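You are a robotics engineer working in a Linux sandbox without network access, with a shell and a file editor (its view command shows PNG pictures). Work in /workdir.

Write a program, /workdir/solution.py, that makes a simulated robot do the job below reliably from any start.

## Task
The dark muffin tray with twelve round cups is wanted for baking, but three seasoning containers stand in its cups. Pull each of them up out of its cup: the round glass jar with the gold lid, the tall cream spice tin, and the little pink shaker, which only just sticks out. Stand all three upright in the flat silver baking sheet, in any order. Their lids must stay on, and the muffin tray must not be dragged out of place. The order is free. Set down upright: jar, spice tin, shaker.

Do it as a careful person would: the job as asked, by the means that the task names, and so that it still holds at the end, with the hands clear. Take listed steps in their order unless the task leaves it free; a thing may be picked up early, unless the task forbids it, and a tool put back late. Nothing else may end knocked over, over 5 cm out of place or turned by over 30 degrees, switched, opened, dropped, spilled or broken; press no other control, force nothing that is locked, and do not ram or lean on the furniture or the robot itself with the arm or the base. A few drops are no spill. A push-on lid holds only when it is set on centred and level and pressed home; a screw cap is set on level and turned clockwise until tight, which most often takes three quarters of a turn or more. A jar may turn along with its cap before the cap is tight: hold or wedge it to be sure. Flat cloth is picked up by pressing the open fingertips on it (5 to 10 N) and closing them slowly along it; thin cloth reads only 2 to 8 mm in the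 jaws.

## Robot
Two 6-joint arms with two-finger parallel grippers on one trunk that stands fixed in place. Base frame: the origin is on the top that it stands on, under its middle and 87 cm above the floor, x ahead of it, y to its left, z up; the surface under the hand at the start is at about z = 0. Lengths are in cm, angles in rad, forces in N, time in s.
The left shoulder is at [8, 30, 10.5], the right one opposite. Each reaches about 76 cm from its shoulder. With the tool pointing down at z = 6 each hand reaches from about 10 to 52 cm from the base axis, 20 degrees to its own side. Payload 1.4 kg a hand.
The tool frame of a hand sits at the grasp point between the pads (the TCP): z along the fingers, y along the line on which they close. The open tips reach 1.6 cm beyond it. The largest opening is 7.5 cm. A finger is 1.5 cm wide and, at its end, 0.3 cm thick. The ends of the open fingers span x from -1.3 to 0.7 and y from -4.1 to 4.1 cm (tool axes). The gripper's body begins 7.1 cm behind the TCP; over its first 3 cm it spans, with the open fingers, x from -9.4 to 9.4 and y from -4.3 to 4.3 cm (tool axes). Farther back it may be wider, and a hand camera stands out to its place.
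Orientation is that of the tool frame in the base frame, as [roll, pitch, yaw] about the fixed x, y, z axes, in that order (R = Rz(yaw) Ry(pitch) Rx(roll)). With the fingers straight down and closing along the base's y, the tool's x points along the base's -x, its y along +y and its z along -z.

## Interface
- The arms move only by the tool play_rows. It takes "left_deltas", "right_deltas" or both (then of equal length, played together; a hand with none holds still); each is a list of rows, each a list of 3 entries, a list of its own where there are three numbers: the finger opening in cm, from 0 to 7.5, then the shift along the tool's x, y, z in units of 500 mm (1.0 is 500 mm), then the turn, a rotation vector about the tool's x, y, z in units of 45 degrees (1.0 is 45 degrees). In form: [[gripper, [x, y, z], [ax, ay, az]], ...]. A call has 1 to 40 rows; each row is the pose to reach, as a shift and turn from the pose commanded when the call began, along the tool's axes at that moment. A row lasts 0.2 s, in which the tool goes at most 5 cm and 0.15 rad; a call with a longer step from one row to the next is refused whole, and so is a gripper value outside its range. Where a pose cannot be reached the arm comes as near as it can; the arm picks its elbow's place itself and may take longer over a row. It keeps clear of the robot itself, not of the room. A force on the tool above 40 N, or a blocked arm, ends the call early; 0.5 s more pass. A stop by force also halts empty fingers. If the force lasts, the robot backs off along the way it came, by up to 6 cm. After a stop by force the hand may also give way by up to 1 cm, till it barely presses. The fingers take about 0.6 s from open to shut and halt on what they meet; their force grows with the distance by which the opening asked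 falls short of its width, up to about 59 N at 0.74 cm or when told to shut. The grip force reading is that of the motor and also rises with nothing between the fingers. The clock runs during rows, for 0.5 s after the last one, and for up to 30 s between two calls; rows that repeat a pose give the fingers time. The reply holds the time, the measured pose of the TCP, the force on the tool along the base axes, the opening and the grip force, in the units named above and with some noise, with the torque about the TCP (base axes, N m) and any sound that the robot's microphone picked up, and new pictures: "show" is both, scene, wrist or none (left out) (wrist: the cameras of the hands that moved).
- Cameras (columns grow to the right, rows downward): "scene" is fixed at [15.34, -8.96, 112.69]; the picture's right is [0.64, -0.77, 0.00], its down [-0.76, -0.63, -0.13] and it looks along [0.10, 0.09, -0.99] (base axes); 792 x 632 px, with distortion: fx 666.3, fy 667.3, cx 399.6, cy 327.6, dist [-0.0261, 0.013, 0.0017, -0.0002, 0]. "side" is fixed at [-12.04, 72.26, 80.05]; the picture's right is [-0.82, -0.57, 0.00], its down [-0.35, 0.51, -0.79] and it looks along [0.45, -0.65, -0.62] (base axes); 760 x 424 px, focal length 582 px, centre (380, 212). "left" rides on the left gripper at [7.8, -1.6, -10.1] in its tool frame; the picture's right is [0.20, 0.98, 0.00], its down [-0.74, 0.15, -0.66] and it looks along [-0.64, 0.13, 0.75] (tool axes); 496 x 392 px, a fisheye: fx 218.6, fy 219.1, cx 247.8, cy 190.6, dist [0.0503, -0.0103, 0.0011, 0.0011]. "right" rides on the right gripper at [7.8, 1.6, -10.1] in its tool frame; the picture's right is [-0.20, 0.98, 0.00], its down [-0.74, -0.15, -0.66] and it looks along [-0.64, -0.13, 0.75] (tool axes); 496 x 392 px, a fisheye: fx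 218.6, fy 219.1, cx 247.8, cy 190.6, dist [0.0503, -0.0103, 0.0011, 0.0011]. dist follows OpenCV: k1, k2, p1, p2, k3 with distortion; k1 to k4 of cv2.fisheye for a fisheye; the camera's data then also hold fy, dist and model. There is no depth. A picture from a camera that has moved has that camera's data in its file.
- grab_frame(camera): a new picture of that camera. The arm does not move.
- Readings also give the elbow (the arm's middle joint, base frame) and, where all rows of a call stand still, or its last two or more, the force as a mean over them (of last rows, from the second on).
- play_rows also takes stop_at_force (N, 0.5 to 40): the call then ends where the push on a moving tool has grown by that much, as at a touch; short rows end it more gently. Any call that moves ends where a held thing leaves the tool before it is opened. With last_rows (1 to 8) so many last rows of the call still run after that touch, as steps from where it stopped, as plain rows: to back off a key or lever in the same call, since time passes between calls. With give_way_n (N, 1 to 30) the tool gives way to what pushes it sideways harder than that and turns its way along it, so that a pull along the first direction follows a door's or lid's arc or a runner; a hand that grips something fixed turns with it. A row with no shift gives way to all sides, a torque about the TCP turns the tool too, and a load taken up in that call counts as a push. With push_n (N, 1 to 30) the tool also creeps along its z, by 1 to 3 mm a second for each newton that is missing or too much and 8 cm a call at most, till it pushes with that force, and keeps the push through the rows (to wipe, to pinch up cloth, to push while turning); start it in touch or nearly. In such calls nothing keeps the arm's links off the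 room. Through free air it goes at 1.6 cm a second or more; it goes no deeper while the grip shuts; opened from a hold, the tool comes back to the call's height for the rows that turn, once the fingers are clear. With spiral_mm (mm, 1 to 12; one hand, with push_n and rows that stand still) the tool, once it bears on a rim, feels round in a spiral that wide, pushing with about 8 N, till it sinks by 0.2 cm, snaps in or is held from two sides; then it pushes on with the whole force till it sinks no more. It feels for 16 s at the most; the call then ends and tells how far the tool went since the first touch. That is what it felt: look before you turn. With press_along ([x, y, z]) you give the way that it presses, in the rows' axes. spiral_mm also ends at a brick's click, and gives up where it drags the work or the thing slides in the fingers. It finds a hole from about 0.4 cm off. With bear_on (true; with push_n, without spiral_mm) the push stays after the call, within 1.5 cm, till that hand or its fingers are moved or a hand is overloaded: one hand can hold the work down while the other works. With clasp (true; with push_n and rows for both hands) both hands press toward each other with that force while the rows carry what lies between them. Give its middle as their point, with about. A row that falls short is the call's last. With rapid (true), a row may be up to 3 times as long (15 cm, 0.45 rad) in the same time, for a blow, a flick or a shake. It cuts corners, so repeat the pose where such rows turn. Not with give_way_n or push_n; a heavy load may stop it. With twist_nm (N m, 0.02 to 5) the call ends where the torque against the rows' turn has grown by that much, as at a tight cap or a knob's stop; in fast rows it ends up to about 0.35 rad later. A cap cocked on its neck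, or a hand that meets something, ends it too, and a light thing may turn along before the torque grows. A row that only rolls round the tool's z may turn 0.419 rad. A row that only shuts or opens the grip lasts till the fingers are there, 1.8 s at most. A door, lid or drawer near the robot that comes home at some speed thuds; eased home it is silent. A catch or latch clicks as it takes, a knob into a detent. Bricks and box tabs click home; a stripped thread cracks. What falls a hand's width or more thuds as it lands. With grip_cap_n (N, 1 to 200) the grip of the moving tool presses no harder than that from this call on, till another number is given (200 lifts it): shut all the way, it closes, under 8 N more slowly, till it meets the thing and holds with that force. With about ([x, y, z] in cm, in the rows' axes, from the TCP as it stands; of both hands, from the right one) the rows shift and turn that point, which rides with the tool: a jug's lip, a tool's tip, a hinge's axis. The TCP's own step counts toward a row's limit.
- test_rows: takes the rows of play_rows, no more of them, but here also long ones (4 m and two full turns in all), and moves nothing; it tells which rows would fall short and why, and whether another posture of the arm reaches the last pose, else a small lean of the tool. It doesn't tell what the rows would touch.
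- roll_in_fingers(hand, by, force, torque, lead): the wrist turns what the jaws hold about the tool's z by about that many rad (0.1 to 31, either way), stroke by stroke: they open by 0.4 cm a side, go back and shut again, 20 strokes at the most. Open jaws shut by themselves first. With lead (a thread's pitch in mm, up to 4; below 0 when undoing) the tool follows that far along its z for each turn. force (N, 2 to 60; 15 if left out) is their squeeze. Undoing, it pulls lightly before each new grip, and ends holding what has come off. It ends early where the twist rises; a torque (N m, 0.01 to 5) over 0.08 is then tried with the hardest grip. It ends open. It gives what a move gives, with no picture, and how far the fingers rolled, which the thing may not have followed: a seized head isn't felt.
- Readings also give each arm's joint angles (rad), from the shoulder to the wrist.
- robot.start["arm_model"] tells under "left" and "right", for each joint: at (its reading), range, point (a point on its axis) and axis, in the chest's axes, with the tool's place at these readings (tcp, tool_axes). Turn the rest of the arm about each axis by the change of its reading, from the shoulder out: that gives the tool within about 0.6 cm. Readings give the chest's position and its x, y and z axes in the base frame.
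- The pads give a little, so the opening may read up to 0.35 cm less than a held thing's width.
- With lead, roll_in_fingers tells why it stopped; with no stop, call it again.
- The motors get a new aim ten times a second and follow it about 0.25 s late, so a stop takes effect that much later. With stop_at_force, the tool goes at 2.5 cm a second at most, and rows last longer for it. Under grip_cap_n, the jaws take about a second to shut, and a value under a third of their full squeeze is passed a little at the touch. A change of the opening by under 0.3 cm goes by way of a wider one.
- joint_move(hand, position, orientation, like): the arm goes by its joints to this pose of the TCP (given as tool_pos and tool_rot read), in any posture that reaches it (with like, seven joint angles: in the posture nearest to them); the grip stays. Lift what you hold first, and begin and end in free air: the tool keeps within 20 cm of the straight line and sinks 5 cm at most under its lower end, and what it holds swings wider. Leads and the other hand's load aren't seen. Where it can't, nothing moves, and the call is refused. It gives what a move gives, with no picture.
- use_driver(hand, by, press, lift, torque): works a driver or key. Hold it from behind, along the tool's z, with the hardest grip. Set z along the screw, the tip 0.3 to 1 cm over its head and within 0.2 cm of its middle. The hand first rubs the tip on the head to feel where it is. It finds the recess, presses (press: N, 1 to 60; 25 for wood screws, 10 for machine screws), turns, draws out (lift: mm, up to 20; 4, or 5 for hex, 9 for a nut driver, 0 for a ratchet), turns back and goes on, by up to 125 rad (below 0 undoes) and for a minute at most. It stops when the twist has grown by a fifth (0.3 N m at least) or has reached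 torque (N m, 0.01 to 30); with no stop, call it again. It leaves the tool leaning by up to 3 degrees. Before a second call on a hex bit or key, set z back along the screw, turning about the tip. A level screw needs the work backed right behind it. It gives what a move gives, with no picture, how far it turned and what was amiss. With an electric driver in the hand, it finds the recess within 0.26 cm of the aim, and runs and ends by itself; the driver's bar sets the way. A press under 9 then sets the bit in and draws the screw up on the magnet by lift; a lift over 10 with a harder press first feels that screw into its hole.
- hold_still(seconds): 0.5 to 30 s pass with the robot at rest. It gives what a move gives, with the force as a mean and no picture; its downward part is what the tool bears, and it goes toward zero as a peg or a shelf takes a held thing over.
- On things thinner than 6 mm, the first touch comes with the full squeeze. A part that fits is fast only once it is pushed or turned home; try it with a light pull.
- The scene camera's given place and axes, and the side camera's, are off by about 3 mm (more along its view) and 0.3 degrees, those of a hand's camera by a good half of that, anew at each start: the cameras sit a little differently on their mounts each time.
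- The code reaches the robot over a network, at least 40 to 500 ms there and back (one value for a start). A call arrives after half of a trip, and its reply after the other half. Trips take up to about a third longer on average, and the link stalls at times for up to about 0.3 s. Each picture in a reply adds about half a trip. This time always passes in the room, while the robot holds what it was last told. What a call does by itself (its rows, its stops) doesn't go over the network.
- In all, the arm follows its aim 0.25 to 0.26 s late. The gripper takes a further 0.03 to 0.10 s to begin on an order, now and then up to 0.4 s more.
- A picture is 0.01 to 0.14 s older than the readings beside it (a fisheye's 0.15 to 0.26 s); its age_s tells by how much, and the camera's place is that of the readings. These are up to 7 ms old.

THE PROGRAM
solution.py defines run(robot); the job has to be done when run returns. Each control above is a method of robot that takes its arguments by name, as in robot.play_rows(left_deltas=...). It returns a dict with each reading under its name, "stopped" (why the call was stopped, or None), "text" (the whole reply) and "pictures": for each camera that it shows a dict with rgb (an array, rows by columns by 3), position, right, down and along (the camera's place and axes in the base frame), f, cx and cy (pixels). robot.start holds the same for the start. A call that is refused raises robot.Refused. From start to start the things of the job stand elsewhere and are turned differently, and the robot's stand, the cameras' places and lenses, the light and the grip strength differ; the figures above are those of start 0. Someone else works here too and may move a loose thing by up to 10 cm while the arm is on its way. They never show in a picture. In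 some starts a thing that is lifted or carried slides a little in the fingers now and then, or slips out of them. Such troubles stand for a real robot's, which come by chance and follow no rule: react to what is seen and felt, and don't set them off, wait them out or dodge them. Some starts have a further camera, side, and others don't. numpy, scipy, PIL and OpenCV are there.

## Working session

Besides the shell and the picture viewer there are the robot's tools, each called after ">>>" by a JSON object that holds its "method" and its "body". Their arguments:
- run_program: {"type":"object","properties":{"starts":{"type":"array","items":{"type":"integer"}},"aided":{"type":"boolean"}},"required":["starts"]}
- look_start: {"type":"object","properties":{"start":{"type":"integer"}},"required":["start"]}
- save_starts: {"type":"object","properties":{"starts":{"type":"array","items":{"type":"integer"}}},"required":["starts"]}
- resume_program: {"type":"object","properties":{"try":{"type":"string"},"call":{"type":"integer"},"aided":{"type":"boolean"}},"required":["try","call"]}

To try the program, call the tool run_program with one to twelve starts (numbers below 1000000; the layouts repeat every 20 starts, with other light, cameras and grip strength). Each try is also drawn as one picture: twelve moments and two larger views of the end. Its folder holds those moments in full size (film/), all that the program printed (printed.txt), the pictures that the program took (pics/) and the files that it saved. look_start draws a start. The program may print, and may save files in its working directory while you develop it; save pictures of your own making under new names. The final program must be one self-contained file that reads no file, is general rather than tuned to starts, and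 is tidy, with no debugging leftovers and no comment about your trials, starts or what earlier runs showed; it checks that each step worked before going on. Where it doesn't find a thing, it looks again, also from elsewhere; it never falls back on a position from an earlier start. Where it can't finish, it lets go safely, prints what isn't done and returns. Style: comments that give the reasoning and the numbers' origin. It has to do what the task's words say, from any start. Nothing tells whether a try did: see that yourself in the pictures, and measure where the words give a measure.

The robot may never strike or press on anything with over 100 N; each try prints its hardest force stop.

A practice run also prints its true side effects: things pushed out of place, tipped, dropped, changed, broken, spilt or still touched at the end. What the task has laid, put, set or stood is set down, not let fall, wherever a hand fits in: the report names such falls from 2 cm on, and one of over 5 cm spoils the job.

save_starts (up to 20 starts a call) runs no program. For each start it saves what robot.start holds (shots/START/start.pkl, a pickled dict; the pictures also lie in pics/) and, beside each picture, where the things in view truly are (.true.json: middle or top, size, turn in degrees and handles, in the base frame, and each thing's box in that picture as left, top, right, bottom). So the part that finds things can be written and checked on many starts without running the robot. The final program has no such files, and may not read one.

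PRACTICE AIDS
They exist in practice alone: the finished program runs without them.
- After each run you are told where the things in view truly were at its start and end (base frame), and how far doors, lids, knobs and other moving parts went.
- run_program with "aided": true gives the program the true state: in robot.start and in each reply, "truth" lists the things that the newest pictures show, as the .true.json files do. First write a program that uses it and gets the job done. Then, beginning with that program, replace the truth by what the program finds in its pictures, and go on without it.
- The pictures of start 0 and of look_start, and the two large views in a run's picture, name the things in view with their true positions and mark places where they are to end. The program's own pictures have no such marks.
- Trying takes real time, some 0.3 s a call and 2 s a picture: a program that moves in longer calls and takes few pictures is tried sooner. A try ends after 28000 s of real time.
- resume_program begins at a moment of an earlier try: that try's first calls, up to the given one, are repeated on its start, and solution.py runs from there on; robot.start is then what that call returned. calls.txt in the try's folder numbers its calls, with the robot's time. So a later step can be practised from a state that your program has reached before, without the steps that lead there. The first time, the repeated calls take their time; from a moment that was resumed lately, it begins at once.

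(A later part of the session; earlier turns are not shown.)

```bash
cd /workdir; sed -n 1,420p src/p2_vision.py
```

```text
# ------------------------------------------------------------------ pictures and outlines

def sample(image, pixels):
    """The image's values at these pixels, interpolated; zero outside it."""
    flat = np.float32(np.clip(pixels, -10, 5000)).reshape(-1, 2)
    padded = np.concatenate([flat, np.zeros((-len(flat) % 1024, 2), np.float32)]).reshape(-1, 1024, 2)
    values = cv2.remap(image, padded, None, cv2.INTER_LINEAR).reshape((-1,) + image.shape[2:])
    return values[:len(flat)].reshape(pixels.shape[:-1] + image.shape[2:])


def edge_field(rgb):
    """Each pixel's edge as contrast times (cos, sin) of twice its direction, in units of the picture's grain.

    The doubled angle makes light-to-dark and dark-to-light the same, and lets clutter average to zero.
    """
    smooth = cv2.GaussianBlur(np.float32(rgb), (0, 0), 0.9)
    level = cv2.GaussianBlur(smooth.mean(2), (0, 0), 6)[..., None] + 25
    gx, gy = cv2.Scharr(smooth, -1, 1, 0) / level, cv2.Scharr(smooth, -1, 0, 1) / level
    tensor = np.dstack([(gx * gx - gy * gy).sum(2), 2 * (gx * gy).sum(2)])
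    contrast = np.sqrt(np.linalg.norm(tensor, axis=2))
    grain = max(np.median(contrast[rgb.max(2) > 12]), 0.15)
    return tensor / (contrast[..., None] + 1e-6) / np.float32(grain)


def saturated(edges):
    """So that a faint edge counts nearly as much as a glaring one, and grain hardly at all."""
    contrast = np.linalg.norm(edges, axis=-1, keepdims=True)
    return edges * contrast / (contrast ** 2 + 9)


class Picture:
    """One camera's picture with its lens and place. `covered` marks the pixels that show the robot."""

    def __init__(self, data):
        self.rgb = np.asarray(data["rgb"])
        axes = np.stack([data["right"], data["down"], data["along"]], -1)
        self.pose = Pose(np.array(data["position"], float), Rotation.from_matrix(axes).as_matrix())
        self.focal = np.array([data["f"], data.get("fy", data["f"])])
        self.centre = np.array([data["cx"], data["cy"]])
        self.dist, self.fisheye = data.get("dist"), data.get("model") == "fisheye"
        self.edges = edge_field(self.rgb)
        self.covered = np.ones(self.rgb.shape[:2], np.uint8)
        self.covered[4:-4, 4:-4] = 0
        if self.fisheye:
            # The picture ends in a black circle, which is no edge of anything.
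            rows, columns = np.indices(self.covered.shape)
            self.covered[np.hypot(columns - self.centre[0], rows - self.centre[1]) > 1.12 * self.focal[0]] = 1
        self.blurred = {}
        self.earlier = None       # a picture from the same place, if there is one

    @cached_property
    def tint(self):
        """Lightness, warmth and greenness, as log ratios to the white counter, which undoes a colour cast.

        The lamps are warmer than the daylight, so white, grey and silver vary in warmth, but not in greenness.
        """
        logs = np.log(cv2.GaussianBlur(np.float32(self.rgb), (0, 0), 1.2) + 4)
        light = logs.mean(2)
        low, high = np.percentile(light, (80, 93))       # the counter is the largest bright thing in view
        red, green, blue = np.moveaxis(logs - np.median(logs[(light >= low) & (light <= high)], 0), -1, 0)
        return np.dstack([(red + green + blue) / 3, red - blue, 2.2 * green - 1.2 * red - blue])

    @cached_property
    def changed(self):
        """From 0 to 1, how surely a pixel differs from the earlier picture. Shadows count for little."""
        if not self.earlier:
            return np.ones(self.covered.shape, np.float32)
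        difference = np.linalg.norm((self.tint - self.earlier.tint) * np.float32((0.5, 0.5, 2)), axis=2)
        return np.maximum(np.clip((difference - 2 * np.median(difference)) / 0.08, 0, 1), self.earlier.covered)

    def project(self, points):
        x, y, z = np.moveaxis(self.pose.local(points), -1, 0)
        if self.fisheye:
            off_axis = np.hypot(x, y) + 1e-9
            angle = np.arctan2(off_axis, z)
            scale = angle * np.polyval([*self.dist[::-1], 1], np.minimum(angle, 1.3) ** 2) / off_axis
            u, v = x * scale, y * scale
        else:
            u, v = x / np.maximum(z, 1), y / np.maximum(z, 1)
            if self.dist is not None:
                k1, k2, p1, p2, k3 = self.dist
                r2 = np.minimum(u * u + v * v, 1.5)
                radial = 1 + r2 * (k1 + r2 * (k2 + r2 * k3))
                u, v = (u * radial + 2 * p1 * u * v + p2 * (r2 + 2 * u * u),
                        v * radial + 2 * p2 * u * v + p1 * (r2 + 2 * v * v))
        return np.stack([u, v], -1) * self.focal + self.centre

    def cover(self, corners, margin):
        """Mark the convex body with these corners as robot, with a margin in pixels."""
        hull = cv2.convexHull(np.int32(np.clip(self.project(corners), -3000, 3000)))
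        cv2.fillConvexPoly(self.covered, hull, 1)
        cv2.polylines(self.covered, [np.concatenate([hull, hull[:1]])], True, 1, 2 * margin)
        self.blurred = {}

    def shows(self, points):
        return sample(1 - self.covered, self.project(points)) > 0

    def evidence(self, blur):
        """The saturated edges, smeared so that an outline that is a few pixels off still feels them."""
        if blur not in self.blurred:
            field_ = saturated(self.edges) * (1 - self.covered)[..., None]
            self.blurred[blur] = cv2.GaussianBlur(field_, (0, 0), blur) * np.float32(np.hypot(1, blur / 1.5))
        return self.blurred[blur]


PIECE = 0.02         # a piece of edge is two points this close: a place and a direction
EDGE_STEP = 0.3      # from piece to piece, on a container


def edges_along(corners, step, closed=False):
    """Short pieces (pairs of points) spaced along a polyline."""
    corners = np.array(corners, float)
    if closed:
        corners = np.concatenate([corners, corners[:1]])
    run = np.concatenate([[0], np.cumsum(np.linalg.norm(np.diff(corners, axis=0), axis=1))])
    count = max(int(run[-1] / step), 2)
    at = (np.arange(count)[:, None] + 0.5) * run[-1] / count + (0, PIECE)
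    return np.stack([np.interp(at, run, corners[:, k]) for k in range(3)], -1)


def rounded(half, corner, z, step, middle=(0, 0)):
    """Pieces along a level rectangle with round corners; a circle where the corners meet."""
    angle = (np.arange(48) + 0.5) * np.pi / 24
    ring = np.stack([np.cos(angle), np.sin(angle)], -1)
    ring = ring * corner + np.sign(ring) * (np.array(half) - corner) + middle
    return edges_along(np.column_stack([ring, np.full(48, z)]), step, closed=True)


TRAY_OUTLINE = np.concatenate([rounded(TRAY_HALF, TRAY_CORNER, TRAY_TOP, 0.8)]
                              + [rounded((CUP_RIM, CUP_RIM), CUP_RIM, TRAY_TOP, 0.8, cup) for cup in CUPS])
# The sheet shows three lines: the two sides of its rolled rim, and the sheen where its wall meets its floor.
SHEET_OUTLINE = np.concatenate([rounded(np.subtract(SHEET_HALF, inset), SHEET_CORNER - inset, z, 0.8)
                                for inset, z in ((0.1, 1.7), (0.55, 1.8), (1.4, 0.7))])


@dataclass
class Shape:
    """How a container looks: pieces of edge, and dabs of colour."""
    pieces: np.ndarray
    normals: np.ndarray      # of the two faces that end in a piece, as long as these are wide; zero where it always shows
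    dabs: np.ndarray
    dab_normals: np.ndarray
    on_lid: np.ndarray


def box_edges(half, height, step):
    low, high = np.array([-half[0], -half[1], 0]), np.array([half[0], half[1], height])
    for i, j in itertools.combinations(range(3), 2):
        for side_i, side_j in itertools.product((-1, 1), repeat=2):
            ends = np.array([low, high])
            ends[:, i], ends[:, j] = (high if side_i > 0 else low)[i], (high if side_j > 0 else low)[j]
            pieces = edges_along(ends, step)
            normals = side_i * (high - low)[j] * np.eye(3)[i], side_j * (high - low)[i] * np.eye(3)[j]
            yield pieces, np.broadcast_to(normals, pieces.shape)


def can_edges(kind, step):
    """The edges of the tin or the shaker: the body's, those of the lid's top, and the seam between."""
    for pieces, normals in box_edges(np.subtract(kind.half, kind.rounding), kind.height, step):
        if normals[0, 1, 2] <= 0:
            yield pieces, normals
    for pieces, normals in box_edges(kind.half, kind.height, step):
        if normals[0, 1, 2] > 0:
            yield pieces, normals
            yield pieces - UP * kind.lid, normals[:, [0, 0]] * kind.lid / kind.height


def jar_edges(kind, step):
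    """The jar's edges for a camera that lies along its x."""
    outer, lid, seam = kind.half[0], kind.half[0] - kind.rounding, kind.height - kind.lid
    inner = outer - 0.2           # the glass is this thick, and its foot is rounded by as much
    for r, z, facing in ((lid, kind.height - 0.05, 1), (lid, seam, 0), (inner, 0.15, -1)):
        pieces = rounded((r, r), r, z, step)
        side = pieces[:, 0] * (1, 1, 0) / r * (kind.height if facing else kind.lid)
        yield pieces, np.stack([side, side * (not facing) + UP * facing * 2 * r], 1)
    # A line of sight grazes it 75 degrees round from a hand's camera and 90 from afar.
    for r, bottom, top in ((outer, 0.6, seam - 1.1), (inner, 0.6, seam - 1.1), (lid, seam, kind.height)):
        for angle in (-80 * DEG, 80 * DEG):
            pieces = edges_along([(r * np.cos(angle), r * np.sin(angle), z) for z in (bottom, top)],
                                 2 * step if r == inner else step)
            yield pieces, np.zeros(pieces.shape)


def shape_of(kind, step=EDGE_STEP):
    seam = kind.height - kind.lid
    parts = jar_edges(kind, step) if kind.is_round else can_edges(kind, step)
    grid = [np.array((u, v)) for u in (-0.55, 0, 0.55) for v in (-0.55, 0, 0.55)]
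    dabs = [((*(g * kind.half), kind.height), UP, True) for g in grid]
    for normal in ((1, 0, 0), (-1, 0, 0), (0, 1, 0), (0, -1, 0)):
        for u, v in grid:
            across = np.add(normal[:2], np.array(normal[1::-1]) * u) / (np.hypot(1, u) if kind.is_round else 1) * kind.half
            dabs.append(((*across, seam * (0.55 + v / 2)), normal, False))
            if kind.is_round and v == 0:       # only the jar's lid is high enough to show its colour from the side
                dabs.append(((*across, seam + kind.lid / 2), normal, True))
    return Shape(*(np.concatenate(column) for column in zip(*parts)), *(np.array(column) for column in zip(*dabs)))


SHAPES = {kind: shape_of(kind) for kind in KINDS}


def facing(kind, pose, eye):
    """The pose itself, but the round jar turned about its axis toward the camera."""
    if not kind.is_round:
        return pose
    sight = ((eye - pose.at)[..., None, :] @ pose.axes)[..., 0, :]
    return Pose(pose.at, pose.axes @ about_z(np.arctan2(sight[..., 1], sight[..., 0])))


def sight_lines(points, pose, picture):
    """The ways from a shape's points to the camera, in the shape's axes, for one or many poses."""
    return (picture.pose.at - pose.at)[..., None, :] @ pose.axes - points


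def edges_shown(pieces, normals, pose, picture):
    """An edge shows where a face that ends in it looks toward the camera. A face that shows only
    a pixel or two wide counts as turned away, or its two edges would both claim one line in the picture."""
    sight = sight_lines(pieces[:, 0], pose, picture)
    widths = picture.focal[0] * np.maximum(*((sight * normals[:, k]).sum(-1) for k in (0, 1))) / (sight ** 2).sum(-1)
    return (widths > 3) | ~normals.any((1, 2))


def thing_outline(kind, pose, picture):
    """The edges that a thing turns to a camera, in the base frame."""
    shape, pose = SHAPES[kind], facing(kind, pose, picture.pose.at)
    return placed(pose, shape.pieces[edges_shown(shape.pieces, shape.normals, pose, picture)])


def placed(pose, pieces):
    return pieces @ pose.axes.T + pose.at


def unhidden(picture, points, world):
    """Which of these points neither a container nor the tray hides from the camera."""
    sight = picture.pose.at - points
    reach = np.linalg.norm(sight, axis=-1, keepdims=True)
    steps = np.minimum(np.arange(0.5, 30, 0.7)[:, None, None], reach)
    free = from_things(world, points + steps * sight / reach).min(0) > 0.15
    # A line of sight that begins under the tray's top has to leave by a cup's mouth, or beside the tray.
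    sunk = points[:, 2] < TRAY_TOP - 0.05
    exit_ = world.tray.local(points + sight * ((TRAY_TOP - points[:, 2]) / np.maximum(sight[:, 2], 1e-3))[:, None])
    start = world.tray.local(points)
    cup = CUPS[np.linalg.norm(start[:, None, :2] - CUPS, axis=2).argmin(1)]
    by_mouth = np.linalg.norm(exit_[:, :2] - cup, axis=1) < CUP_RIM - 0.1
    beside = (outside(start, TRAY_HALF) > 0) & (outside(exit_, TRAY_HALF) > 0)
    return free & (~sunk | by_mouth | beside)


def in_view(picture, pieces, world):
    return pieces[picture.shows(pieces[:, 0]) & unhidden(picture, pieces[:, 0], world)]


# ------------------------------------------------------------------ fitting outlines

def nudge(change, frame):
    """The rigid motions that shift by change[:3] and turn by change[3:], in a frame's axes and about its place."""
    return frame @ Pose(change[..., :3], turned(change[..., 3:])) @ frame.inverse()


def normals_of(pixels):
    """For pieces in a picture: the unit normal, and the cosine and sine of twice its angle."""
    along = pixels[..., 1, :] - pixels[..., 0, :]
    along = along / (np.linalg.norm(along, axis=-1, keepdims=True) + 1e-9)
    normal = np.stack([along[..., 1], -along[..., 0]], -1)
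    return normal, np.stack([normal[..., 0] ** 2 - normal[..., 1] ** 2, 2 * normal[..., 0] * normal[..., 1]], -1)


def pixels_of(picture, pieces, poses):
    return picture.project(poses.place(pieces.reshape(-1, 3))).reshape(len(poses.at), -1, 2, 2)


def agreement(picture, pieces, poses, blur):
    """How well each piece of an outline lies on an edge, in each of many poses."""
    pixels = pixels_of(picture, pieces, poses)
    return (sample(picture.evidence(blur), pixels[:, :, 0]) * normals_of(pixels)[1]).sum(-1)


def nearest_edges(picture, pieces, motions, window):
    """For each piece: the offset along its normal to the best edge within the window, that edge's
    contrast, and how far along the normal the further motions take the piece, compared with the first."""
    pixels = pixels_of(picture, pieces, motions)
    here, (normal, doubled) = pixels[0, :, 0], normals_of(pixels[0])
    offsets = np.arange(-window - 0.5, window + 0.6, 0.25)
    profile = (sample(picture.edges, here[:, None] + offsets[:, None] * normal[:, None]) * doubled[:, None]).sum(-1)
    profile = gaussian_filter1d(profile, 1.5, axis=1, mode="nearest")
    offset = offsets[profile.argmax(1)]
    usable = (np.abs(offset) <= window) & (sample(1 - picture.covered, here) > 0)
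    return offset, profile.max(1) * usable, ((pixels[1:, :, 0] - here) * normal).sum(-1).T


@dataclass
class Match:
    motion: Pose              # takes the outline to where the pictures show it
    support: float            # share of the outline that then lies on an edge
    information: np.ndarray   # inverse covariance of the motion, from the pictures alone


def align(views, frame, spread, tries=1200):
    """Move outlines, given as (picture, pieces), rigidly onto the pictures' edges.

    `spread` is how far they are likely to be off: three shifts and three turns, in `frame`.
    A random search that narrows down finds the right edges, and least squares settles on them.
    """
    spread, random = np.array(spread, float), np.random.default_rng(0)
    total = sum(len(pieces) for _, pieces in views)
    views = [(picture, pieces) for picture, pieces in views if len(pieces)]
    if total < 15:
        return Match(nudge(np.zeros(6), frame), 0.0, np.zeros((6, 6)))
    best = np.zeros((1, 6))
    for blur, width, count in ((4, 1.0, tries), (3, 0.35, tries // 2), (2, 0.16, tries // 3), (1.2, 0.08, tries // 3)):
        trial = np.concatenate([best, best[random.integers(len(best), size=count)] + width * random.normal(size=(count, 6))])
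        motions = nudge(trial * spread, frame)
        score = np.concatenate([agreement(picture, pieces[::total // 200 + 1], motions, blur)
                                for picture, pieces in views], 1).mean(1)
        best = trial[np.argsort(0.004 * (trial ** 2).sum(1) - score)[:int(4 * blur)]]
    change, small = best[0], 1e-3
    for window in (3.0, 3.0, 2.0, 2.0, 1.5, 1.5):
        motions = nudge(change * spread + small * np.eye(7, 6, -1), frame)
        offset, contrast, moved = (np.concatenate(column) for column in
                                   zip(*(nearest_edges(picture, pieces, motions, window) for picture, pieces in views)))
        found = contrast > 2
        # Neighbouring pieces err alike, so each counts as a measurement good to 2 pixels only.
        weight = found * contrast ** 2 / (contrast ** 2 + 16) / (1 + (2.5 * offset / window) ** 2) / 2 ** 2
        information = (moved.T * weight) @ moved / small ** 2
        change = change + np.linalg.solve(information * np.outer(spread, spread) + np.eye(6),
                                          spread * (moved.T @ (weight * offset)) / small - change)
    return Match(nudge(change * spread, frame), np.mean(found & (np.abs(offset) <= 1.25)), information)


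def cover_own_hand(picture, tool, opening=None):
    """Mark the gripper's body in a hand camera's picture and, given their opening, the fingers."""
    picture.cover(tool.place(np.array(list(itertools.product((1.2, -9.4), (-5, 0, 5), (-7.1, -11, -25))))), 4)
    for finger in finger_corners(opening) if opening is not None else ():
        picture.cover(tool.place(finger), 5)


def cover_arm(picture, arm, tool):
    """Mark an arm and its hand in a fixed camera's picture."""
    links, radii = arm.arm_balls(arm.solve(tool)[2])
    balls = np.concatenate([arm.hand_balls(), arm.finger_balls(FULL_OPENING)])
    for centre, radius in zip(np.concatenate([links, tool.place(balls[:, :3])]), np.concatenate([radii, balls[:, 3] + 1])):
        depth = picture.pose.local(centre)[2]
        if depth > 20:
            picture.cover(centre[None], int(picture.focal[0] * radius / depth))


# ------------------------------------------------------------------ finding the tray and the sheet

def flat_candidates(picture, outline, count=4):
    """The likeliest poses of a flat outline anywhere on the counter, by correlation in a view from above."""
    cell, corner = 0.5, np.array([-10.0, -90.0])
    x, y = np.meshgrid(np.arange(0, 100, cell / 2), np.arange(0, 180, cell / 2))
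    plane = np.stack([x + corner[0], y + corner[1], np.full(x.shape, outline[:, 0, 2].mean())], -1)
    shown = cv2.erode(np.uint8(picture.shows(plane)), np.ones((5, 5), np.uint8))
    if not shown.any():
        return []
    edges = saturated(edge_field(sample(picture.rgb, picture.project(plane)))) * shown[..., None]
    # Each piece in view also costs a little, or a half-hidden match would lose against clutter in full view.
    layers = cv2.GaussianBlur(np.dstack([edges, np.float32(-0.15) * shown]), (0, 0), 1.8)[::2, ::2]
    yaws, reach, scores = np.arange(0, 180, 2.5) * DEG, 50, []
    for yaw in yaws:
        pieces = (outline @ about_z(yaw).T)[..., :2] / cell
        column, row = np.int32(np.round(pieces[:, 0]).T) + reach
        kernel = np.zeros((2 * reach + 1, 2 * reach + 1, 3), np.float32)
        np.add.at(kernel, (row, column), np.column_stack([normals_of(pieces)[1], np.ones(len(pieces))]))
        scores.append(sum(cv2.filter2D(layers[..., k], -1, kernel[..., k], borderType=cv2.BORDER_CONSTANT) for k in range(3)))
    scores, found = np.array(scores), []
    for _ in range(count):
        turn, row, column = np.unravel_index(scores.argmax(), scores.shape)
        found.append(standing(corner[0] + column * cell, corner[1] + row * cell, 0, yaws[turn]))
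        scores[:, max(row - 5, 0):row + 6, max(column - 5, 0):column + 7] = -np.inf
    return found


def find_flat(pictures, outline, expected, apart_from=NOWHERE):
    """The pose of the tray or the sheet, or None, from the first of these pictures that shows it well."""
    def fitted(picture, guess):
        pieces = placed(guess, outline)
        pieces = pieces[picture.shows(pieces[:, 0])]
        share = len(pieces) / len(outline)
        # A straight edge or two would fit in many places; and the two can't lie within each other.
        if share < 0.3 or np.linalg.norm(guess.at - apart_from.at) < 1.6 * TRAY_HALF[1]:
            return 0, None
        motion = align([(picture, pieces)], guess, (0.4, 0.4, 0, 0, 0, 0.015), 300).motion
        fit = agreement(picture, pieces, motion[None], 0.6).mean()
        # A true match reaches 0.75 to 0.95; the tray against itself, one row of cups out, up to 0.65.
        return ((fit - 0.5) * share if fit > 0.68 else 0), motion @ guess

    for picture in pictures:
        guesses = [expected] + flat_candidates(picture, outline)
        score, pose = max((fitted(picture, guess) for guess in guesses), key=lambda fit: fit[0])
        if score > 0:
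            # Both look the same when turned half round.
            return pose @ standing(0, 0, 0, np.pi) if pose.axes[:, 0] @ expected.axes[:, 0] < 0 else pose
    return None


def match_flats(picture, world, pivot, spread):
    """How the tray, or else the sheet, would have to move about a pivot to lie as a picture shows it; or None."""
    # The tray's sharp cups tell far more than the sheet's rolled rim.
    for pose, outline, trust in ((world.tray, TRAY_OUTLINE, 1.0), (world.sheet, SHEET_OUTLINE, 0.02)):
        pieces = in_view(picture, placed(pose, outline), world)
        match = align([(picture, pieces)], Pose(pivot, np.eye(3)), spread)
        if len(pieces) > 80 and match.support > 0.58:
            return replace(match, information=trust * match.information)
    return None


# ------------------------------------------------------------------ finding the containers

# Of a fit's quality. The thing itself gives 0.2 to 0.7, but the shaker's white lid over bright ground
# only 0.1 from afar. An empty cup or a rim that is taken for a thing gives less than that.
SURE, LIKELY = 0.2, 0.08


@dataclass
class Fit:
    pose: Pose
    score: float       # pixels of outline that lie on edges round the right colours, less a share of all
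    quality: float     # the same for each pixel of outline
```

```bash
cd /workdir; sed -n 420,602p src/p2_vision.py
```

```text
def looks_like(kind, tint, on_lid):
    """Whether tints could be this container's; loose, for shade and sheen."""
    light, _, green = np.moveaxis(tint, -1, 0)
    if kind is JAR:        # gold over greenish glass
        return np.where(on_lid, green > 0.14, (green > 0.04) & (green < 0.3))
    if kind is TIN:        # cream all over
        return (green > 0.08) & (light + green > -1.2)
    return np.where(on_lid, (light > -0.6) & (np.abs(green) < 0.14), green < -0.2)       # white over pink


def outline_fit(picture, kind, poses, blur, stride=1):
    """For many poses of a thing and each piece of its outline: the length in pixels
    that it shows with, and how well it lies on an edge, up to 1."""
    shape = SHAPES[kind]
    poses, pieces = facing(kind, poses, picture.pose.at), shape.pieces[::stride]
    pixels = pixels_of(picture, pieces, poses)
    length = np.linalg.norm(pixels[:, :, 1] - pixels[:, :, 0], axis=-1) * stride * EDGE_STEP / PIECE
    length *= edges_shown(pieces, shape.normals[::stride], poses, picture) * (sample(1 - picture.covered, pixels[:, :, 0]) > 0)
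    return length, (sample(picture.evidence(blur), pixels[:, :, 0]) * normals_of(pixels)[1]).sum(-1)


def explained(picture, kind, poses, blur, stride=1):
    """For many poses of a thing: the pixels of edge that its outline finds, less a share of its length."""
    length, fit = outline_fit(picture, kind, poses, blur, stride)
    return (length * (fit - 0.35)).sum(1)


def colour_fit(picture, kind, poses, world=None):
    """For many poses of a thing: the share of it that has its colours. With a world, what that hides is left out."""
    shape, poses = SHAPES[kind], facing(kind, poses, picture.pose.at)
    dabs, sight = poses.place(shape.dabs), sight_lines(shape.dabs, poses, picture)
    weight = np.maximum((sight * shape.dab_normals).sum(-1) / np.linalg.norm(sight, axis=-1) - 0.25, 0) * picture.shows(dabs)
    if world:
        weight *= unhidden(picture, dabs.reshape(-1, 3), world).reshape(weight.shape)
    right = looks_like(kind, sample(picture.tint, picture.project(dabs)), shape.on_lid)
    return (right * weight).sum(1) / (weight.sum(1) + 1e-6)


def likeness(picture, kind, poses, blur, stride=1, world=None):
    """For many poses of a thing: the score by its edges and its colours, and the length of outline that it is for."""
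    length, fit = outline_fit(picture, kind, poses, blur, stride)
    if world:
        points = facing(kind, poses, picture.pose.at).place(SHAPES[kind].pieces[::stride, 0])
        length *= unhidden(picture, points.reshape(-1, 3), world).reshape(length.shape)
    return (length * (fit * (0.3 + 0.7 * colour_fit(picture, kind, poses, world)[:, None]) - 0.3)).sum(1), length.sum(1)


def refine(pictures, kind, guess, world, spread, axes=np.eye(3), tries=400):
    """Fit a thing near a guess, from which it is likely to be off by `spread` along and about these axes."""
    others = world.without(kind)
    for share in (1.0, 0.6):        # twice, as other edges may have come into view
        views = [(p, in_view(p, thing_outline(kind, guess, p), others)) for p in pictures]
        guess = align(views, Pose(middle_of(kind, guess).at, axes), np.multiply(spread, share), tries).motion @ guess
        tries //= 4
    score, length = np.sum([likeness(p, kind, guess[None], 0.6, world=others) for p in pictures], 0)[:, 0]
    return Fit(guess, score, score / max(length, 80))       # a scrap of outline proves little


def attitudes(kind, tilts):
    """Axes of a thing that leans by these angles, in every direction and on either of its sides."""
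    axes = []
    for tilt in tilts:
        whole_turn = 360 if tilt else 1 if kind.is_round else 180
        for side in (0, 90) if tilt and not kind.is_round else (0,):
            axes += list(about_z(np.arange(0, whole_turn, 15) * DEG) @ turned((0, tilt * DEG, 0)) @ about_z(side * DEG))
    return np.array(axes)


def guesses_at(kind, places, tilts, world):
    axes = attitudes(kind, tilts)
    return let_down(kind, Pose(np.repeat(places, len(axes), 0), np.tile(axes, (len(places), 1, 1))), world)


def rough_scores(pictures, kind, guesses):
    return np.concatenate([sum(likeness(picture, kind, guesses[first:first + 2000], 3, 3)[0] for picture in pictures)
                           for first in range(0, len(guesses.at), 2000)])


def best_of(kind, guesses, score, count):
    """The few best of many poses, leaving out near twins."""
    ends, best = np.concatenate([guesses.at, guesses.at + guesses.axes[..., 2] * kind.height], 1), []
    for _ in range(count):
        pick = score.argmax()
        if np.isfinite(score[pick]):
            best.append(guesses[pick])
        alike = kind.is_round | (np.abs(guesses.axes[..., 0] @ guesses.axes[pick][:, 0]) > 0.9)
        score[alike & (np.linalg.norm(ends - ends[pick], axis=1) < 1.2)] = -np.inf
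    return best


def odd_places(picture, kind, world, count=120):
    """Places where a picture shows a new patch that stands out from its surroundings in this thing's colours."""
    cell = 0.8
    x, y = np.meshgrid(np.arange(0, 75, cell), np.arange(-80, 80, cell))
    places = np.stack([x, y, 0 * x], -1)
    surround = np.dstack([cv2.resize(median_filter(channel[::4, ::4], 25), channel.shape[::-1])
                          for channel in np.moveaxis(picture.tint, -1, 0)])
    odd = np.minimum(np.linalg.norm((picture.tint - surround) * np.float32((0.3, 0.3, 3)), axis=2), 0.3)
    odd *= (looks_like(kind, picture.tint, True) | looks_like(kind, picture.tint, False)) * picture.changed * (1 - picture.covered)
    points = places + UP * (ground_height(world, places) + kind.half[0] * 1.5)[..., None]
    score = sample(cv2.GaussianBlur(odd, (0, 0), 1.5), picture.project(points))
    score *= unhidden(picture, points.reshape(-1, 3) + UP, world.without(kind)).reshape(score.shape)
    score = cv2.GaussianBlur(score, (0, 0), kind.height / 4 / cell)
    if kind in world.things:       # what falls stays near
        score = score / (1 + (np.linalg.norm(places - world.things[kind].at * (1, 1, 0), axis=-1) / 30) ** 2)
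    return places.reshape(-1, 3)[np.argsort(-score, axis=None)[:count]]


def lid_shows(picture, kind, pose, world):
    """Above zero if a can's top end looks like its lid from the side, below if like its foot, and zero if it is hidden."""
    sides = np.array([(1, 0, 0), (-1, 0, 0), (0, 1, 0), (0, -1, 0)])
    across = np.linspace(-0.6, 0.6, 4)[:, None, None] * sides[:, [1, 0, 2]]
    along = kind.height - kind.lid + np.arange(-0.45, 0.6, 0.1)
    lines = ((sides + across) * (*kind.half, 0)).reshape(-1, 1, 3) + UP * along[:, None]
    sight, points = sight_lines(lines[:, 0], pose, picture), pose.place(lines)
    weight = np.maximum((sight * np.tile(sides, (4, 1))).sum(1) / np.linalg.norm(sight, axis=1) - 0.4, 0)
    weight *= picture.shows(points).all(1) & unhidden(picture, points[:, -1], world)
    if not weight.any():
        return 0.0
    red, green, _ = np.average(np.log(sample(np.float32(picture.rgb), picture.project(points)) + 4), 0, weight).T
    if kind is SHAKER:       # its body is redder than its lid's thin rim by 0.06 or more
        return (red - green)[0] - (red - green)[7] - 0.05
    # The tin is all one colour, but the line under its lid is darker than both its sides by 0.07 or more.
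    return (np.minimum(green[:-6], green[6:]) - green[3:-3]).max() - 0.04


def find_thing(pictures, kind, world, thorough=True):
    """The best fit for a container. It is sought where it was, in the cups and, if `thorough`, anywhere and anyhow."""
    upright, any_way = (0.3, 0.3, 0.05, 0.02, 0.02, 0.12), (0.5, 0.5, 0.3, 0.08, 0.08, 0.12)

    def at_rest(guess):
        """One picture says little about height and lean, so these are taken from how the thing would come to rest."""
        if tilt_of(guess) > 5 * DEG:
            guess = refine(pictures, kind, guess, world, any_way).pose
        return refine(pictures, kind, settled(kind, guess[None], world)[0], world, upright)

    def in_cups():
        guesses = guesses_at(kind, world.tray.place(np.column_stack([CUPS, np.zeros(len(CUPS))])), (0,), world)
        return best_of(kind, guesses, rough_scores(pictures, kind, guesses), 4)

    def anywhere():
        places = np.concatenate([odd_places(picture, kind, world) for picture in pictures])
        for tilts, count in (((0,), 3), ((90, 70, 45, 20), 8)):
            guesses = guesses_at(kind, places, tilts, world)
            guesses = settled(kind, guesses[np.argsort(-rough_scores(pictures, kind, guesses))[:300]], world)
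            yield from best_of(kind, guesses, rough_scores(pictures, kind, guesses), count)

    def has_room(pose):
        """Its axis keeps its half width from the other things, give or take what two fits may err by."""
        radius = min(kind.half)
        axis = pose.place(np.outer(np.linspace(radius, kind.height - radius, 5), UP))
        return from_things(world.without(kind), axis).min() > radius - 1

    # A fit that is less to be expected has to be clearly better.
    known = [world.things[kind]] if kind in world.things else []
    stages = (known, 1.0), (in_cups(), 0.9), (anywhere() if thorough else [], 0.8)
    fits = [replace(fit, score=trust * fit.score) for guesses, trust in stages for fit in map(at_rest, guesses)
            if has_room(fit.pose)]
    best = max(fits, key=lambda fit: fit.score, default=Fit(NOWHERE, 0, 0))
    if not kind.is_round and tilt_of(best.pose) > STANDS:       # a can's outline fits as well end for end
        ways = best.pose, best.pose @ Pose(UP * kind.height, turned((np.pi, 0, 0)))
        best.pose = max(ways, key=lambda pose: lid_shows(pictures[0], kind, pose, world.without(kind)))
    return best


def pose_in_hand(picture, kind, tool, expected, world):
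    """Where a held thing is now. Flat jaws let it only slide along them and swing about their closing line."""
    down, ahead, swing = (grid.ravel() for grid in np.meshgrid(
        np.arange(-0.6, 4.6, 0.3), np.arange(-1.5, 1.6, 0.5), np.arange(-56, 57, 7) * DEG))
    closing = tool.axes[:, 1]
    forward = np.cross(closing, UP) / np.linalg.norm(np.cross(closing, UP))
    frame = Pose(tool.backed(-PINCH).at, np.stack([forward, closing, np.cross(forward, closing)], -1))
    guesses = nudge(np.column_stack([ahead, 0 * down, -down, 0 * down, swing, 0 * down]), frame) @ expected
    guesses = best_of(kind, guesses, explained(picture, kind, guesses, 3, 2), 6)
    spread = (0.25, 0.08, 0.2, 0.015, 0.05, 0.015)
    fits = [refine([picture], kind, guess, world, spread, frame.axes).pose for guess in [expected] + guesses]
    scores = np.array([explained(picture, kind, pose[None], 0.8)[0] - 40 * np.linalg.norm(turn_between(expected.axes, pose.axes))
                       for pose in fits])
    # An outline explains some 200 pixels of edge where it fits, and next to none after a slide.
    scores[0] += 70
    return fits[scores.argmax()]
```

```bash
cd /workdir; cat src/p3_plan.py
```

```text
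# ------------------------------------------------------------------ planning

RESERVE = 0.7        # of reach, kept for the corrections that the hand's camera will ask for
TIGHT = 0.8          # least gap to anything that is not to be touched
ROOMY = 4.0          # gaps under this count against a plan
LOOK_BACK = 10.0     # the hand looks at a thing from this far back, with its tips still clear of it
HOVER = 0.7          # a thing on its side is let go this high, as pressing it down would pop its lid
LID_ROOM = 2.2       # pinched nearer to its lid than this, a thing often has the lid popped by the pads
# Under a carried thing: room to slide a little in the fingers, but no height to fall from. The tin slides
# by up to 2.5 cm, and gets the most room because its corners would hook into a cup and drag the tray.
CLEARANCE = {JAR: 2.3, TIN: 3.3, SHAKER: 2.3}


def gaps(arm, tool, opening, world, fingers_low=False):
    """For tool poses: the reserve of reach, the wrist's yaw, and the least gap round arm and hand.

    With fingers_low the fingers may come close to the ground, and into a cup as they do round the shaker.
    """
    reserve, yaw, joints = arm.solve(arm.as_read(tool))
    links, link_radii = arm.arm_balls(joints)
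    hand, fingers = arm.hand_balls(), arm.finger_balls(opening)
    centres = np.concatenate([links, tool.place(np.concatenate([hand, fingers])[:, :3])], -2)
    radii = np.concatenate([link_radii, hand[:, 3], fingers[:, 3]])
    ground = from_ground(world, centres) + 0.5       # heights are better known than places
    if fingers_low:
        # Brushing a cup's wall by a millimetre or two does no harm: it only centres the soft arm.
        corners = tool.place(finger_corners(opening - 0.3).reshape(-1, 3))
        clear = (corners[..., 2] - ground_height(world, corners)).min(-1) > 0.35
        ground[..., -len(fingers):] = np.where(clear, np.inf, 0)[..., None]
    gap = np.minimum(from_things(world, centres), ground)
    gap[..., len(link_radii):] = np.minimum(gap[..., len(link_radii):], from_robot(arm, centres[..., len(link_radii):, :]))
    return reserve, yaw, (gap - radii).min(-1)


def from_robot(arm, points):
    mast = np.hypot(points[..., 0], points[..., 1]) - MAST_RADIUS
    mount = np.hypot(points[..., 0] - arm.base[0], np.abs(points[..., 1]) - abs(arm.base[1])) - SHOULDER_RADIUS
    return np.minimum(mast, mount)


def strain(reserve, yaw, gap=ROOMY):
    """Cost of a pose: infinite where it won't do, and growing as reach or room run out."""
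    cost = 0.4 * np.maximum(ROOMY - gap, 0) ** 2 + 0.5 * np.maximum(3 - reserve, 0) ** 2 + 3 * yaw ** 2
    return np.where((reserve > RESERVE) & (gap > TIGHT), cost, np.inf)


def lift_needed(kind, points, world):
    """How far a thing with these points has to rise to be carried clear of the tray and the sheet's rim."""
    top = np.where(outside(world.tray.local(points), TRAY_HALF) < 2, TRAY_TOP, SHEET_TOP)
    return np.maximum(top + CLEARANCE[kind] - points[..., 2], 0).max(-1)


def lifted(kind, pose, world):
    return pose.shifted(UP * lift_needed(kind, pose.place(skin(kind)), world)[..., None])


def station_cost(arm, kind, poses, grips, opening, world):
    """Cost of holding a thing in these poses, of coming or leaving along the fingers, and of lifting it."""
    tool = poses @ grips
    stations = [tool, tool.backed(LOOK_BACK / 2), tool.backed(LOOK_BACK), lifted(kind, poses, world) @ grips]
    return np.max([strain(*gaps(arm, station, opening, world, fingers_low=True)) for station in stations], 0)


def arc(arm, start, goal, share, bulges):
    """Tool poses at shares of the way round the arm's base; a row for each outward bulge in the middle."""
    swing = share * wrap(arm.bearing(goal.at) - arm.bearing(start.at))
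    bearing = arm.bearing(start.at) + swing
    distance = (arm.distance(start.at) * (1 - share) + arm.distance(goal.at) * share
                + np.outer(bulges, np.sin(np.pi * share)))
    at = np.stack([arm.base[0] + distance * np.cos(bearing), arm.base[1] + distance * np.sin(bearing),
                   0 * distance + start.at[2] * (1 - share) + goal.at[2] * share], -1)
    # The hand swings round with the arm; only what is left of its turn is spread over the way.
    rest = turn_between(start.axes, about_z(-swing[-1]) @ goal.axes)
    return Pose(at, np.broadcast_to(about_z(swing) @ turned(share[:, None] * rest) @ start.axes, at.shape + (3,)))


def route(arm, start, goal, opening, world, held=None):
    """The cost of the lowest and shortest roomy way between two tool poses, and that way or None.

    `held` is the move whose thing the hand carries.
    """
    share = np.linspace(0, 1, 41)
    ways = arc(arm, start, goal, np.clip((share - 0.06) / 0.88, 0, 1), (0, -5, 5, -10, 10, -16, -24))
    if held:
        needed = ways.at[..., 2] + lift_needed(held.kind, ways.place(held.load), world)
        needed = np.where(needed > ways.at[..., 2], needed, 0)
        smooth = uniform_filter1d(maximum_filter1d(np.maximum(needed, ways.at[..., 2].min()), 5), 5, mode="nearest")
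        ways.at[:, 1:-1, 2] = np.maximum(ways.at[..., 2], smooth)[:, 1:-1]
    best_cost, best = np.inf, None
    for rise, ramp in [(0, 1), *itertools.product((2, 4, 7, 10, 14), (0.06, 0.3))]:
        rise_cost = rise * (1.0 if held else 0.3)
        if rise_cost + 0.1 * np.linalg.norm(goal.at - start.at) >= best_cost:
            break
        raised = np.clip(np.minimum(share, 1 - share) / ramp, 0, 1)
        way = ways.shifted(UP * (raised * np.maximum(min(start.at[2], goal.at[2]) + rise - ways.at[..., 2], 0))[..., None])
        reserve, _, gap = gaps(arm, way, opening, world)
        if held:
            points = way.place(held.load)
            gap = np.minimum(gap, np.minimum(from_things(world, points), from_robot(arm, points)).min(-1))
        cost = (0.1 * np.linalg.norm(np.diff(way.at, axis=1), axis=2).sum(1) + rise_cost
                + 1.5 * np.maximum(ROOMY - gap.min(1), 0) ** 2 + 2 * np.mean(np.maximum(ROOMY - gap, 0) ** 2, 1))
        # A way may begin in a tight place, as long as it gets no tighter.
        cost[(reserve.min(1) < min(RESERVE / 2, reserve[0, 0] - 0.1)) | (gap.min(1) < min(TIGHT, gap[0, 0] - 0.1))] = np.inf
        if cost.min() < best_cost:
            best_cost, best = cost.min(), way[cost.argmin()]
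    return best_cost, best


@dataclass
class Move:
    """How one thing gets from where it is to its spot."""
    cost: float
    kind: Kind
    arm: Linkage
    width: float       # of the thing between the jaws
    grip: Pose         # the tool, in the thing's frame
    spot: Pose = None  # the thing, set down
    interim: bool = False      # whether the spot may be off the sheet

    @property
    def only_turns(self):
        return tilt_of(self.spot) > STANDS

    @property
    def opening(self):
        return min(self.width + self.kind.play, FULL_OPENING)

    @property
    def parting(self):
        """The jaws open wider to let go, as the relieved arm springs aside by up to half a centimetre."""
        return min(self.opening + 1, FULL_OPENING)

    @property
    def safe_lean(self):
        """It would topple once its middle passes over its foot's edge; two thirds of that lean are safe."""
        return 2 / 3 * np.arctan2(sum(self.kind.half) - self.width / 2, self.kind.height / 2)

    @property
    def load(self):
        """Points on the thing, in tool axes."""
        return self.grip.inverse().place(skin(self.kind))


def grasps(arm, kind, world):
    """Ways for this arm to take hold of a thing, the easiest first, as moves that have no spot yet.

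    The jaws close across the thing's axis. On a standing thing the fingers lean outward: pointing
    straight down, a hand reaches neither far nor high enough. A toppled thing is taken aslant from its
    lid's end, so that the hand comes from above both while it lies and once it stands.
    """
    pose = world.things[kind]
    if tilt_of(pose) < STANDS:
        rows = itertools.product(np.arange(10, 61, 5) * DEG, (0, 0.3, 0.6, 1.2), (0,))
    else:       # pinched a little over its axis, it leaves the fingertips more room over the ground
        rows = itertools.product(np.r_[-110:-19:10, 20:111:10] * DEG, (-0.3, 0.3, 0.9), (0, 0.6))
    lean, higher, shorter = np.array(list(rows)).T
    heading = np.arange(0, 360, 15 if kind.is_round else 90) * DEG
    widths = 2 * np.where(np.abs(np.cos(heading)) > 0.5, kind.half[1], kind.half[0])
    hold, short = kind.hold + higher, (kind.short + shorter) * np.sign(lean)
    pinches = UP * hold[:, None, None] - short[:, None, None] * about_z(heading)[..., 0]
    grips = leaning(pinches, heading, lean[:, None]).backed(0 if kind.is_round else PINCH)   # the jar needs the pads' middle
    cost = 25 * (np.abs(lean) - kind.lean) ** 2 + 12 * higher + 3 * shorter
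    cost += 60 * np.maximum(hold + LID_ROOM - (kind.height - kind.lid), 0)
    # The narrow way round leaves the jaws more play and gives the pads the broad faces.
    cost = cost[:, None] + 8 * (widths - widths.min())
    for tried in arm.tried:       # if the thing is still there, that grip came to nothing, and a different one may do better
        apart = tried.inverse() @ pose @ grips
        cost += 8 * (np.linalg.norm(apart.at, axis=-1) < 3) * (apart.axes[..., 2, 2] > np.cos(12 * DEG))
    for width in set(widths):
        opening = min(width + kind.play, FULL_OPENING)
        cost[:, widths == width] += station_cost(arm, kind, pose, grips[:, widths == width], opening, world.without(kind))
    moves = [Move(cost[row, column], kind, arm, widths[column], grips[row, column])
             for row, column in enumerate(cost.argmin(1)) if np.isfinite(cost[row, column])]
    return sorted(moves, key=lambda move: move.cost)


def beyond_counter(world, places):
    """How far places lie outside the ground that is sure to be counter: under the robot, under the
    middles of the sheet and the tray, and so also between them."""
    sure = cv2.convexHull(np.float32([world.sheet.at[:2], world.tray.at[:2], (0, 40), (0, -40)]))
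    return np.array([max(-cv2.pointPolygonTest(sure, (float(x), float(y)), True), 0) for x, y, _ in places])


def sheet_spots(kind, world):
    """Places for a thing's foot on the sheet, at least 2 cm from its wall, and what speaks against each."""
    room = np.array(SHEET_FLOOR_HALF) - np.hypot(*kind.half) / (np.sqrt(2) if kind.is_round else 1) - 2.0
    grid = np.array([(u, v, SHEET_FLOOR) for u in np.linspace(-room[0], room[0], 13)
                     for v in np.linspace(-room[1], room[1], 7)])
    spots = world.sheet.place(grid)
    # The sheet may jut over the counter's edge, and weight out there would tip it.
    return spots, 0.5 * np.maximum(2.5 + outside(grid, room), 0) ** 2 + 0.1 * beyond_counter(world, spots) ** 2


def interim_spots(kind, world):
    """Places to leave a thing for a new grip: on the tray between four cups, and on the counter.

    A cup won't do: the jar or the tin rests on a narrow ledge there, and tips in if it is a little off centre.
    """
    on_tray = [(u, v, TRAY_TOP) for u in (-8, 0, 8) for v in (-8.25 / 2, 8.25 / 2)]
    counter = np.array(list(itertools.product(range(12, 61, 4), range(-48, 49, 4), [0.0])))
    margin = np.minimum(outside(world.tray.local(counter), TRAY_HALF), outside(world.sheet.local(counter), SHEET_HALF))
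    free = (margin > max(kind.half) + 2) & (beyond_counter(world, counter) == 0)
    return np.concatenate([world.tray.place(np.array(on_tray)), counter[free]])


def spots_for(kind, world, near, interim):
    """Free places to stand a thing on, and their costs. With `interim` being near counts most, on the sheet or not."""
    spots, cost = sheet_spots(kind, world)
    if interim:
        more = interim_spots(kind, world)
        spots, cost = np.concatenate([spots, more]), np.append(cost, np.full(len(more), 6.0))
    apart = from_things(world, spots + UP * 2) - max(kind.half)
    cost += 0.3 * np.maximum(7 - apart, 0) ** 2 + (0.6 if interim else 0.1) * np.linalg.norm(spots - near, axis=1)
    return spots[apart > 2.5], cost[apart > 2.5]


def releases(move, spots, spot_cost, world, askew=0.0, count=4):
    """The move with each of the few best of these spots. The thing may lean by `askew` along the jaws."""
    pointing = np.arctan2(move.grip.axes[1, 2], move.grip.axes[0, 2])
    yaws = move.arm.bearing(spots)[:, None] - pointing + np.arange(0, 360, 15) * DEG
    poses = standing(*spots.T[..., None], yaws) @ Pose(np.zeros(3), turned(move.grip.axes[:, 1] * askew))
    cost = spot_cost[:, None] + 0 * yaws
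    # Reach alone is quick to tell, so only the best by that get the full check.
    quick = cost + strain(*move.arm.solve(poses @ move.grip)[:2])
    picks = np.unravel_index(np.argsort(quick, axis=None)[:250], quick.shape)
    poses = poses[picks]
    cost = cost[picks] + station_cost(move.arm, move.kind, poses, move.grip, move.parting, world)
    found = []
    while len(found) < count and np.isfinite(cost).any():
        found.append(replace(move, cost=move.cost + cost.min(), spot=poses[cost.argmin()]))
        cost[np.linalg.norm(poses.at - found[-1].spot.at, axis=1) < 5] = np.inf
    return found


def carry_route(move, start, world):
    """The cost of carrying the thing from the tool pose `start` to over its spot, and the way."""
    return route(move.arm, start, lifted(move.kind, move.spot, world) @ move.grip, move.width, world, move)


def with_routes(moves, pose, world, tries=6):
    """The first few of these moves, for a thing at `pose`, that have a way between; the easiest first."""
    found = []
    for move in sorted(moves, key=lambda move: move.cost):
        cost = carry_route(move, lifted(move.kind, pose, world) @ move.grip, world)[0]
        cost += move.cost - 0.1 * np.linalg.norm(move.spot.at - pose.at)      # the distance was in it already
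        if np.isfinite(cost):
            found.append(replace(move, cost=cost))
        if len(found) == tries:
            break
    return sorted(found, key=lambda move: move.cost)


def moves_for(arms, kind, world, interim=False):
    """Ways for one arm to stand a thing on the sheet, or with `interim` near it, each on another spot."""
    pose, others, moves, distinct = world.things[kind], world.without(kind), [], []
    spots = spots_for(kind, others, world.sheet.at if interim else pose.at, interim)
    for grasp in sorted((grasp for arm in arms for grasp in grasps(arm, kind, world)), key=lambda move: move.cost):
        if len(moves) < 16:
            moves += releases(replace(grasp, interim=interim), *spots, others)
    for move in with_routes(moves, pose, others):
        if all(np.linalg.norm(move.spot.at - better.spot.at) > 5 for better in distinct):
            distinct.append(move)
    return distinct


def turning_moves(arm, kind, world):
    """For a toppled thing that can't be stood up as it lies: ways to lay it down anew, with its lid more toward the arm."""
    pose, others, moves = world.things[kind], world.without(kind), []
    spots, cost = spots_for(kind, others, pose.at, interim=True)
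    foot_way = arm.bearing(spots)[:, None] + np.arange(-90, 91, 15) * DEG
    turns = about_z(foot_way - np.arctan2(-pose.axes[1, 2], -pose.axes[0, 2]))
    poses = let_down(kind, Pose(spots[:, None], turns @ pose.axes), others)
    # The hand should then get at it aslant from its lid's end. The wrist's roll may be too short to get there in one go.
    aslant = leaning(poses.backed(-kind.hold).at + UP, foot_way, 45 * DEG)
    cost = cost[:, None] + np.minimum(station_cost(arm, kind, poses, poses.inverse() @ aslant, FULL_OPENING, others), 50)
    points = poses.place(skin(kind))
    roomy_and_level = (from_things(others, points).min(-1) > 3) & (np.ptp(ground_height(others, points), axis=-1) < 0.1)
    poses, cost = poses[roomy_and_level], cost[roomy_and_level]
    for grasp in grasps(arm, kind, world)[:12] if len(cost) else ():
        total = grasp.cost + cost + station_cost(arm, kind, poses, grasp.grip, grasp.parting, others)
        if np.isfinite(total).any():
            moves.append(replace(grasp, cost=total.min(), spot=poses[total.argmin()].shifted(UP * HOVER), interim=True))
    return with_routes(moves, pose, others)


def plan(arms, kinds, world, choices=3):
    """Moves for these things, in the order that gets most of them done, and that most easily.

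    A few spots are weighed for the first, as the one that is easiest for it may be in the way of the rest.
    """
    options = [[]]
    for kind in kinds:
        rest = [k for k in kinds if k is not kind]
        for move in moves_for(arms, kind, world)[:choices]:
            # Fingers in the shaker's cup may nudge the tray, on which the tin stands none too firmly.
            move.cost += 4 * (kind is SHAKER and TIN in rest)
            options.append([move] + plan(arms, rest, world.with_thing(kind, move.spot), 1))
    return min(options, key=lambda moves: (-len(moves), sum(m.cost for m in moves)))
```

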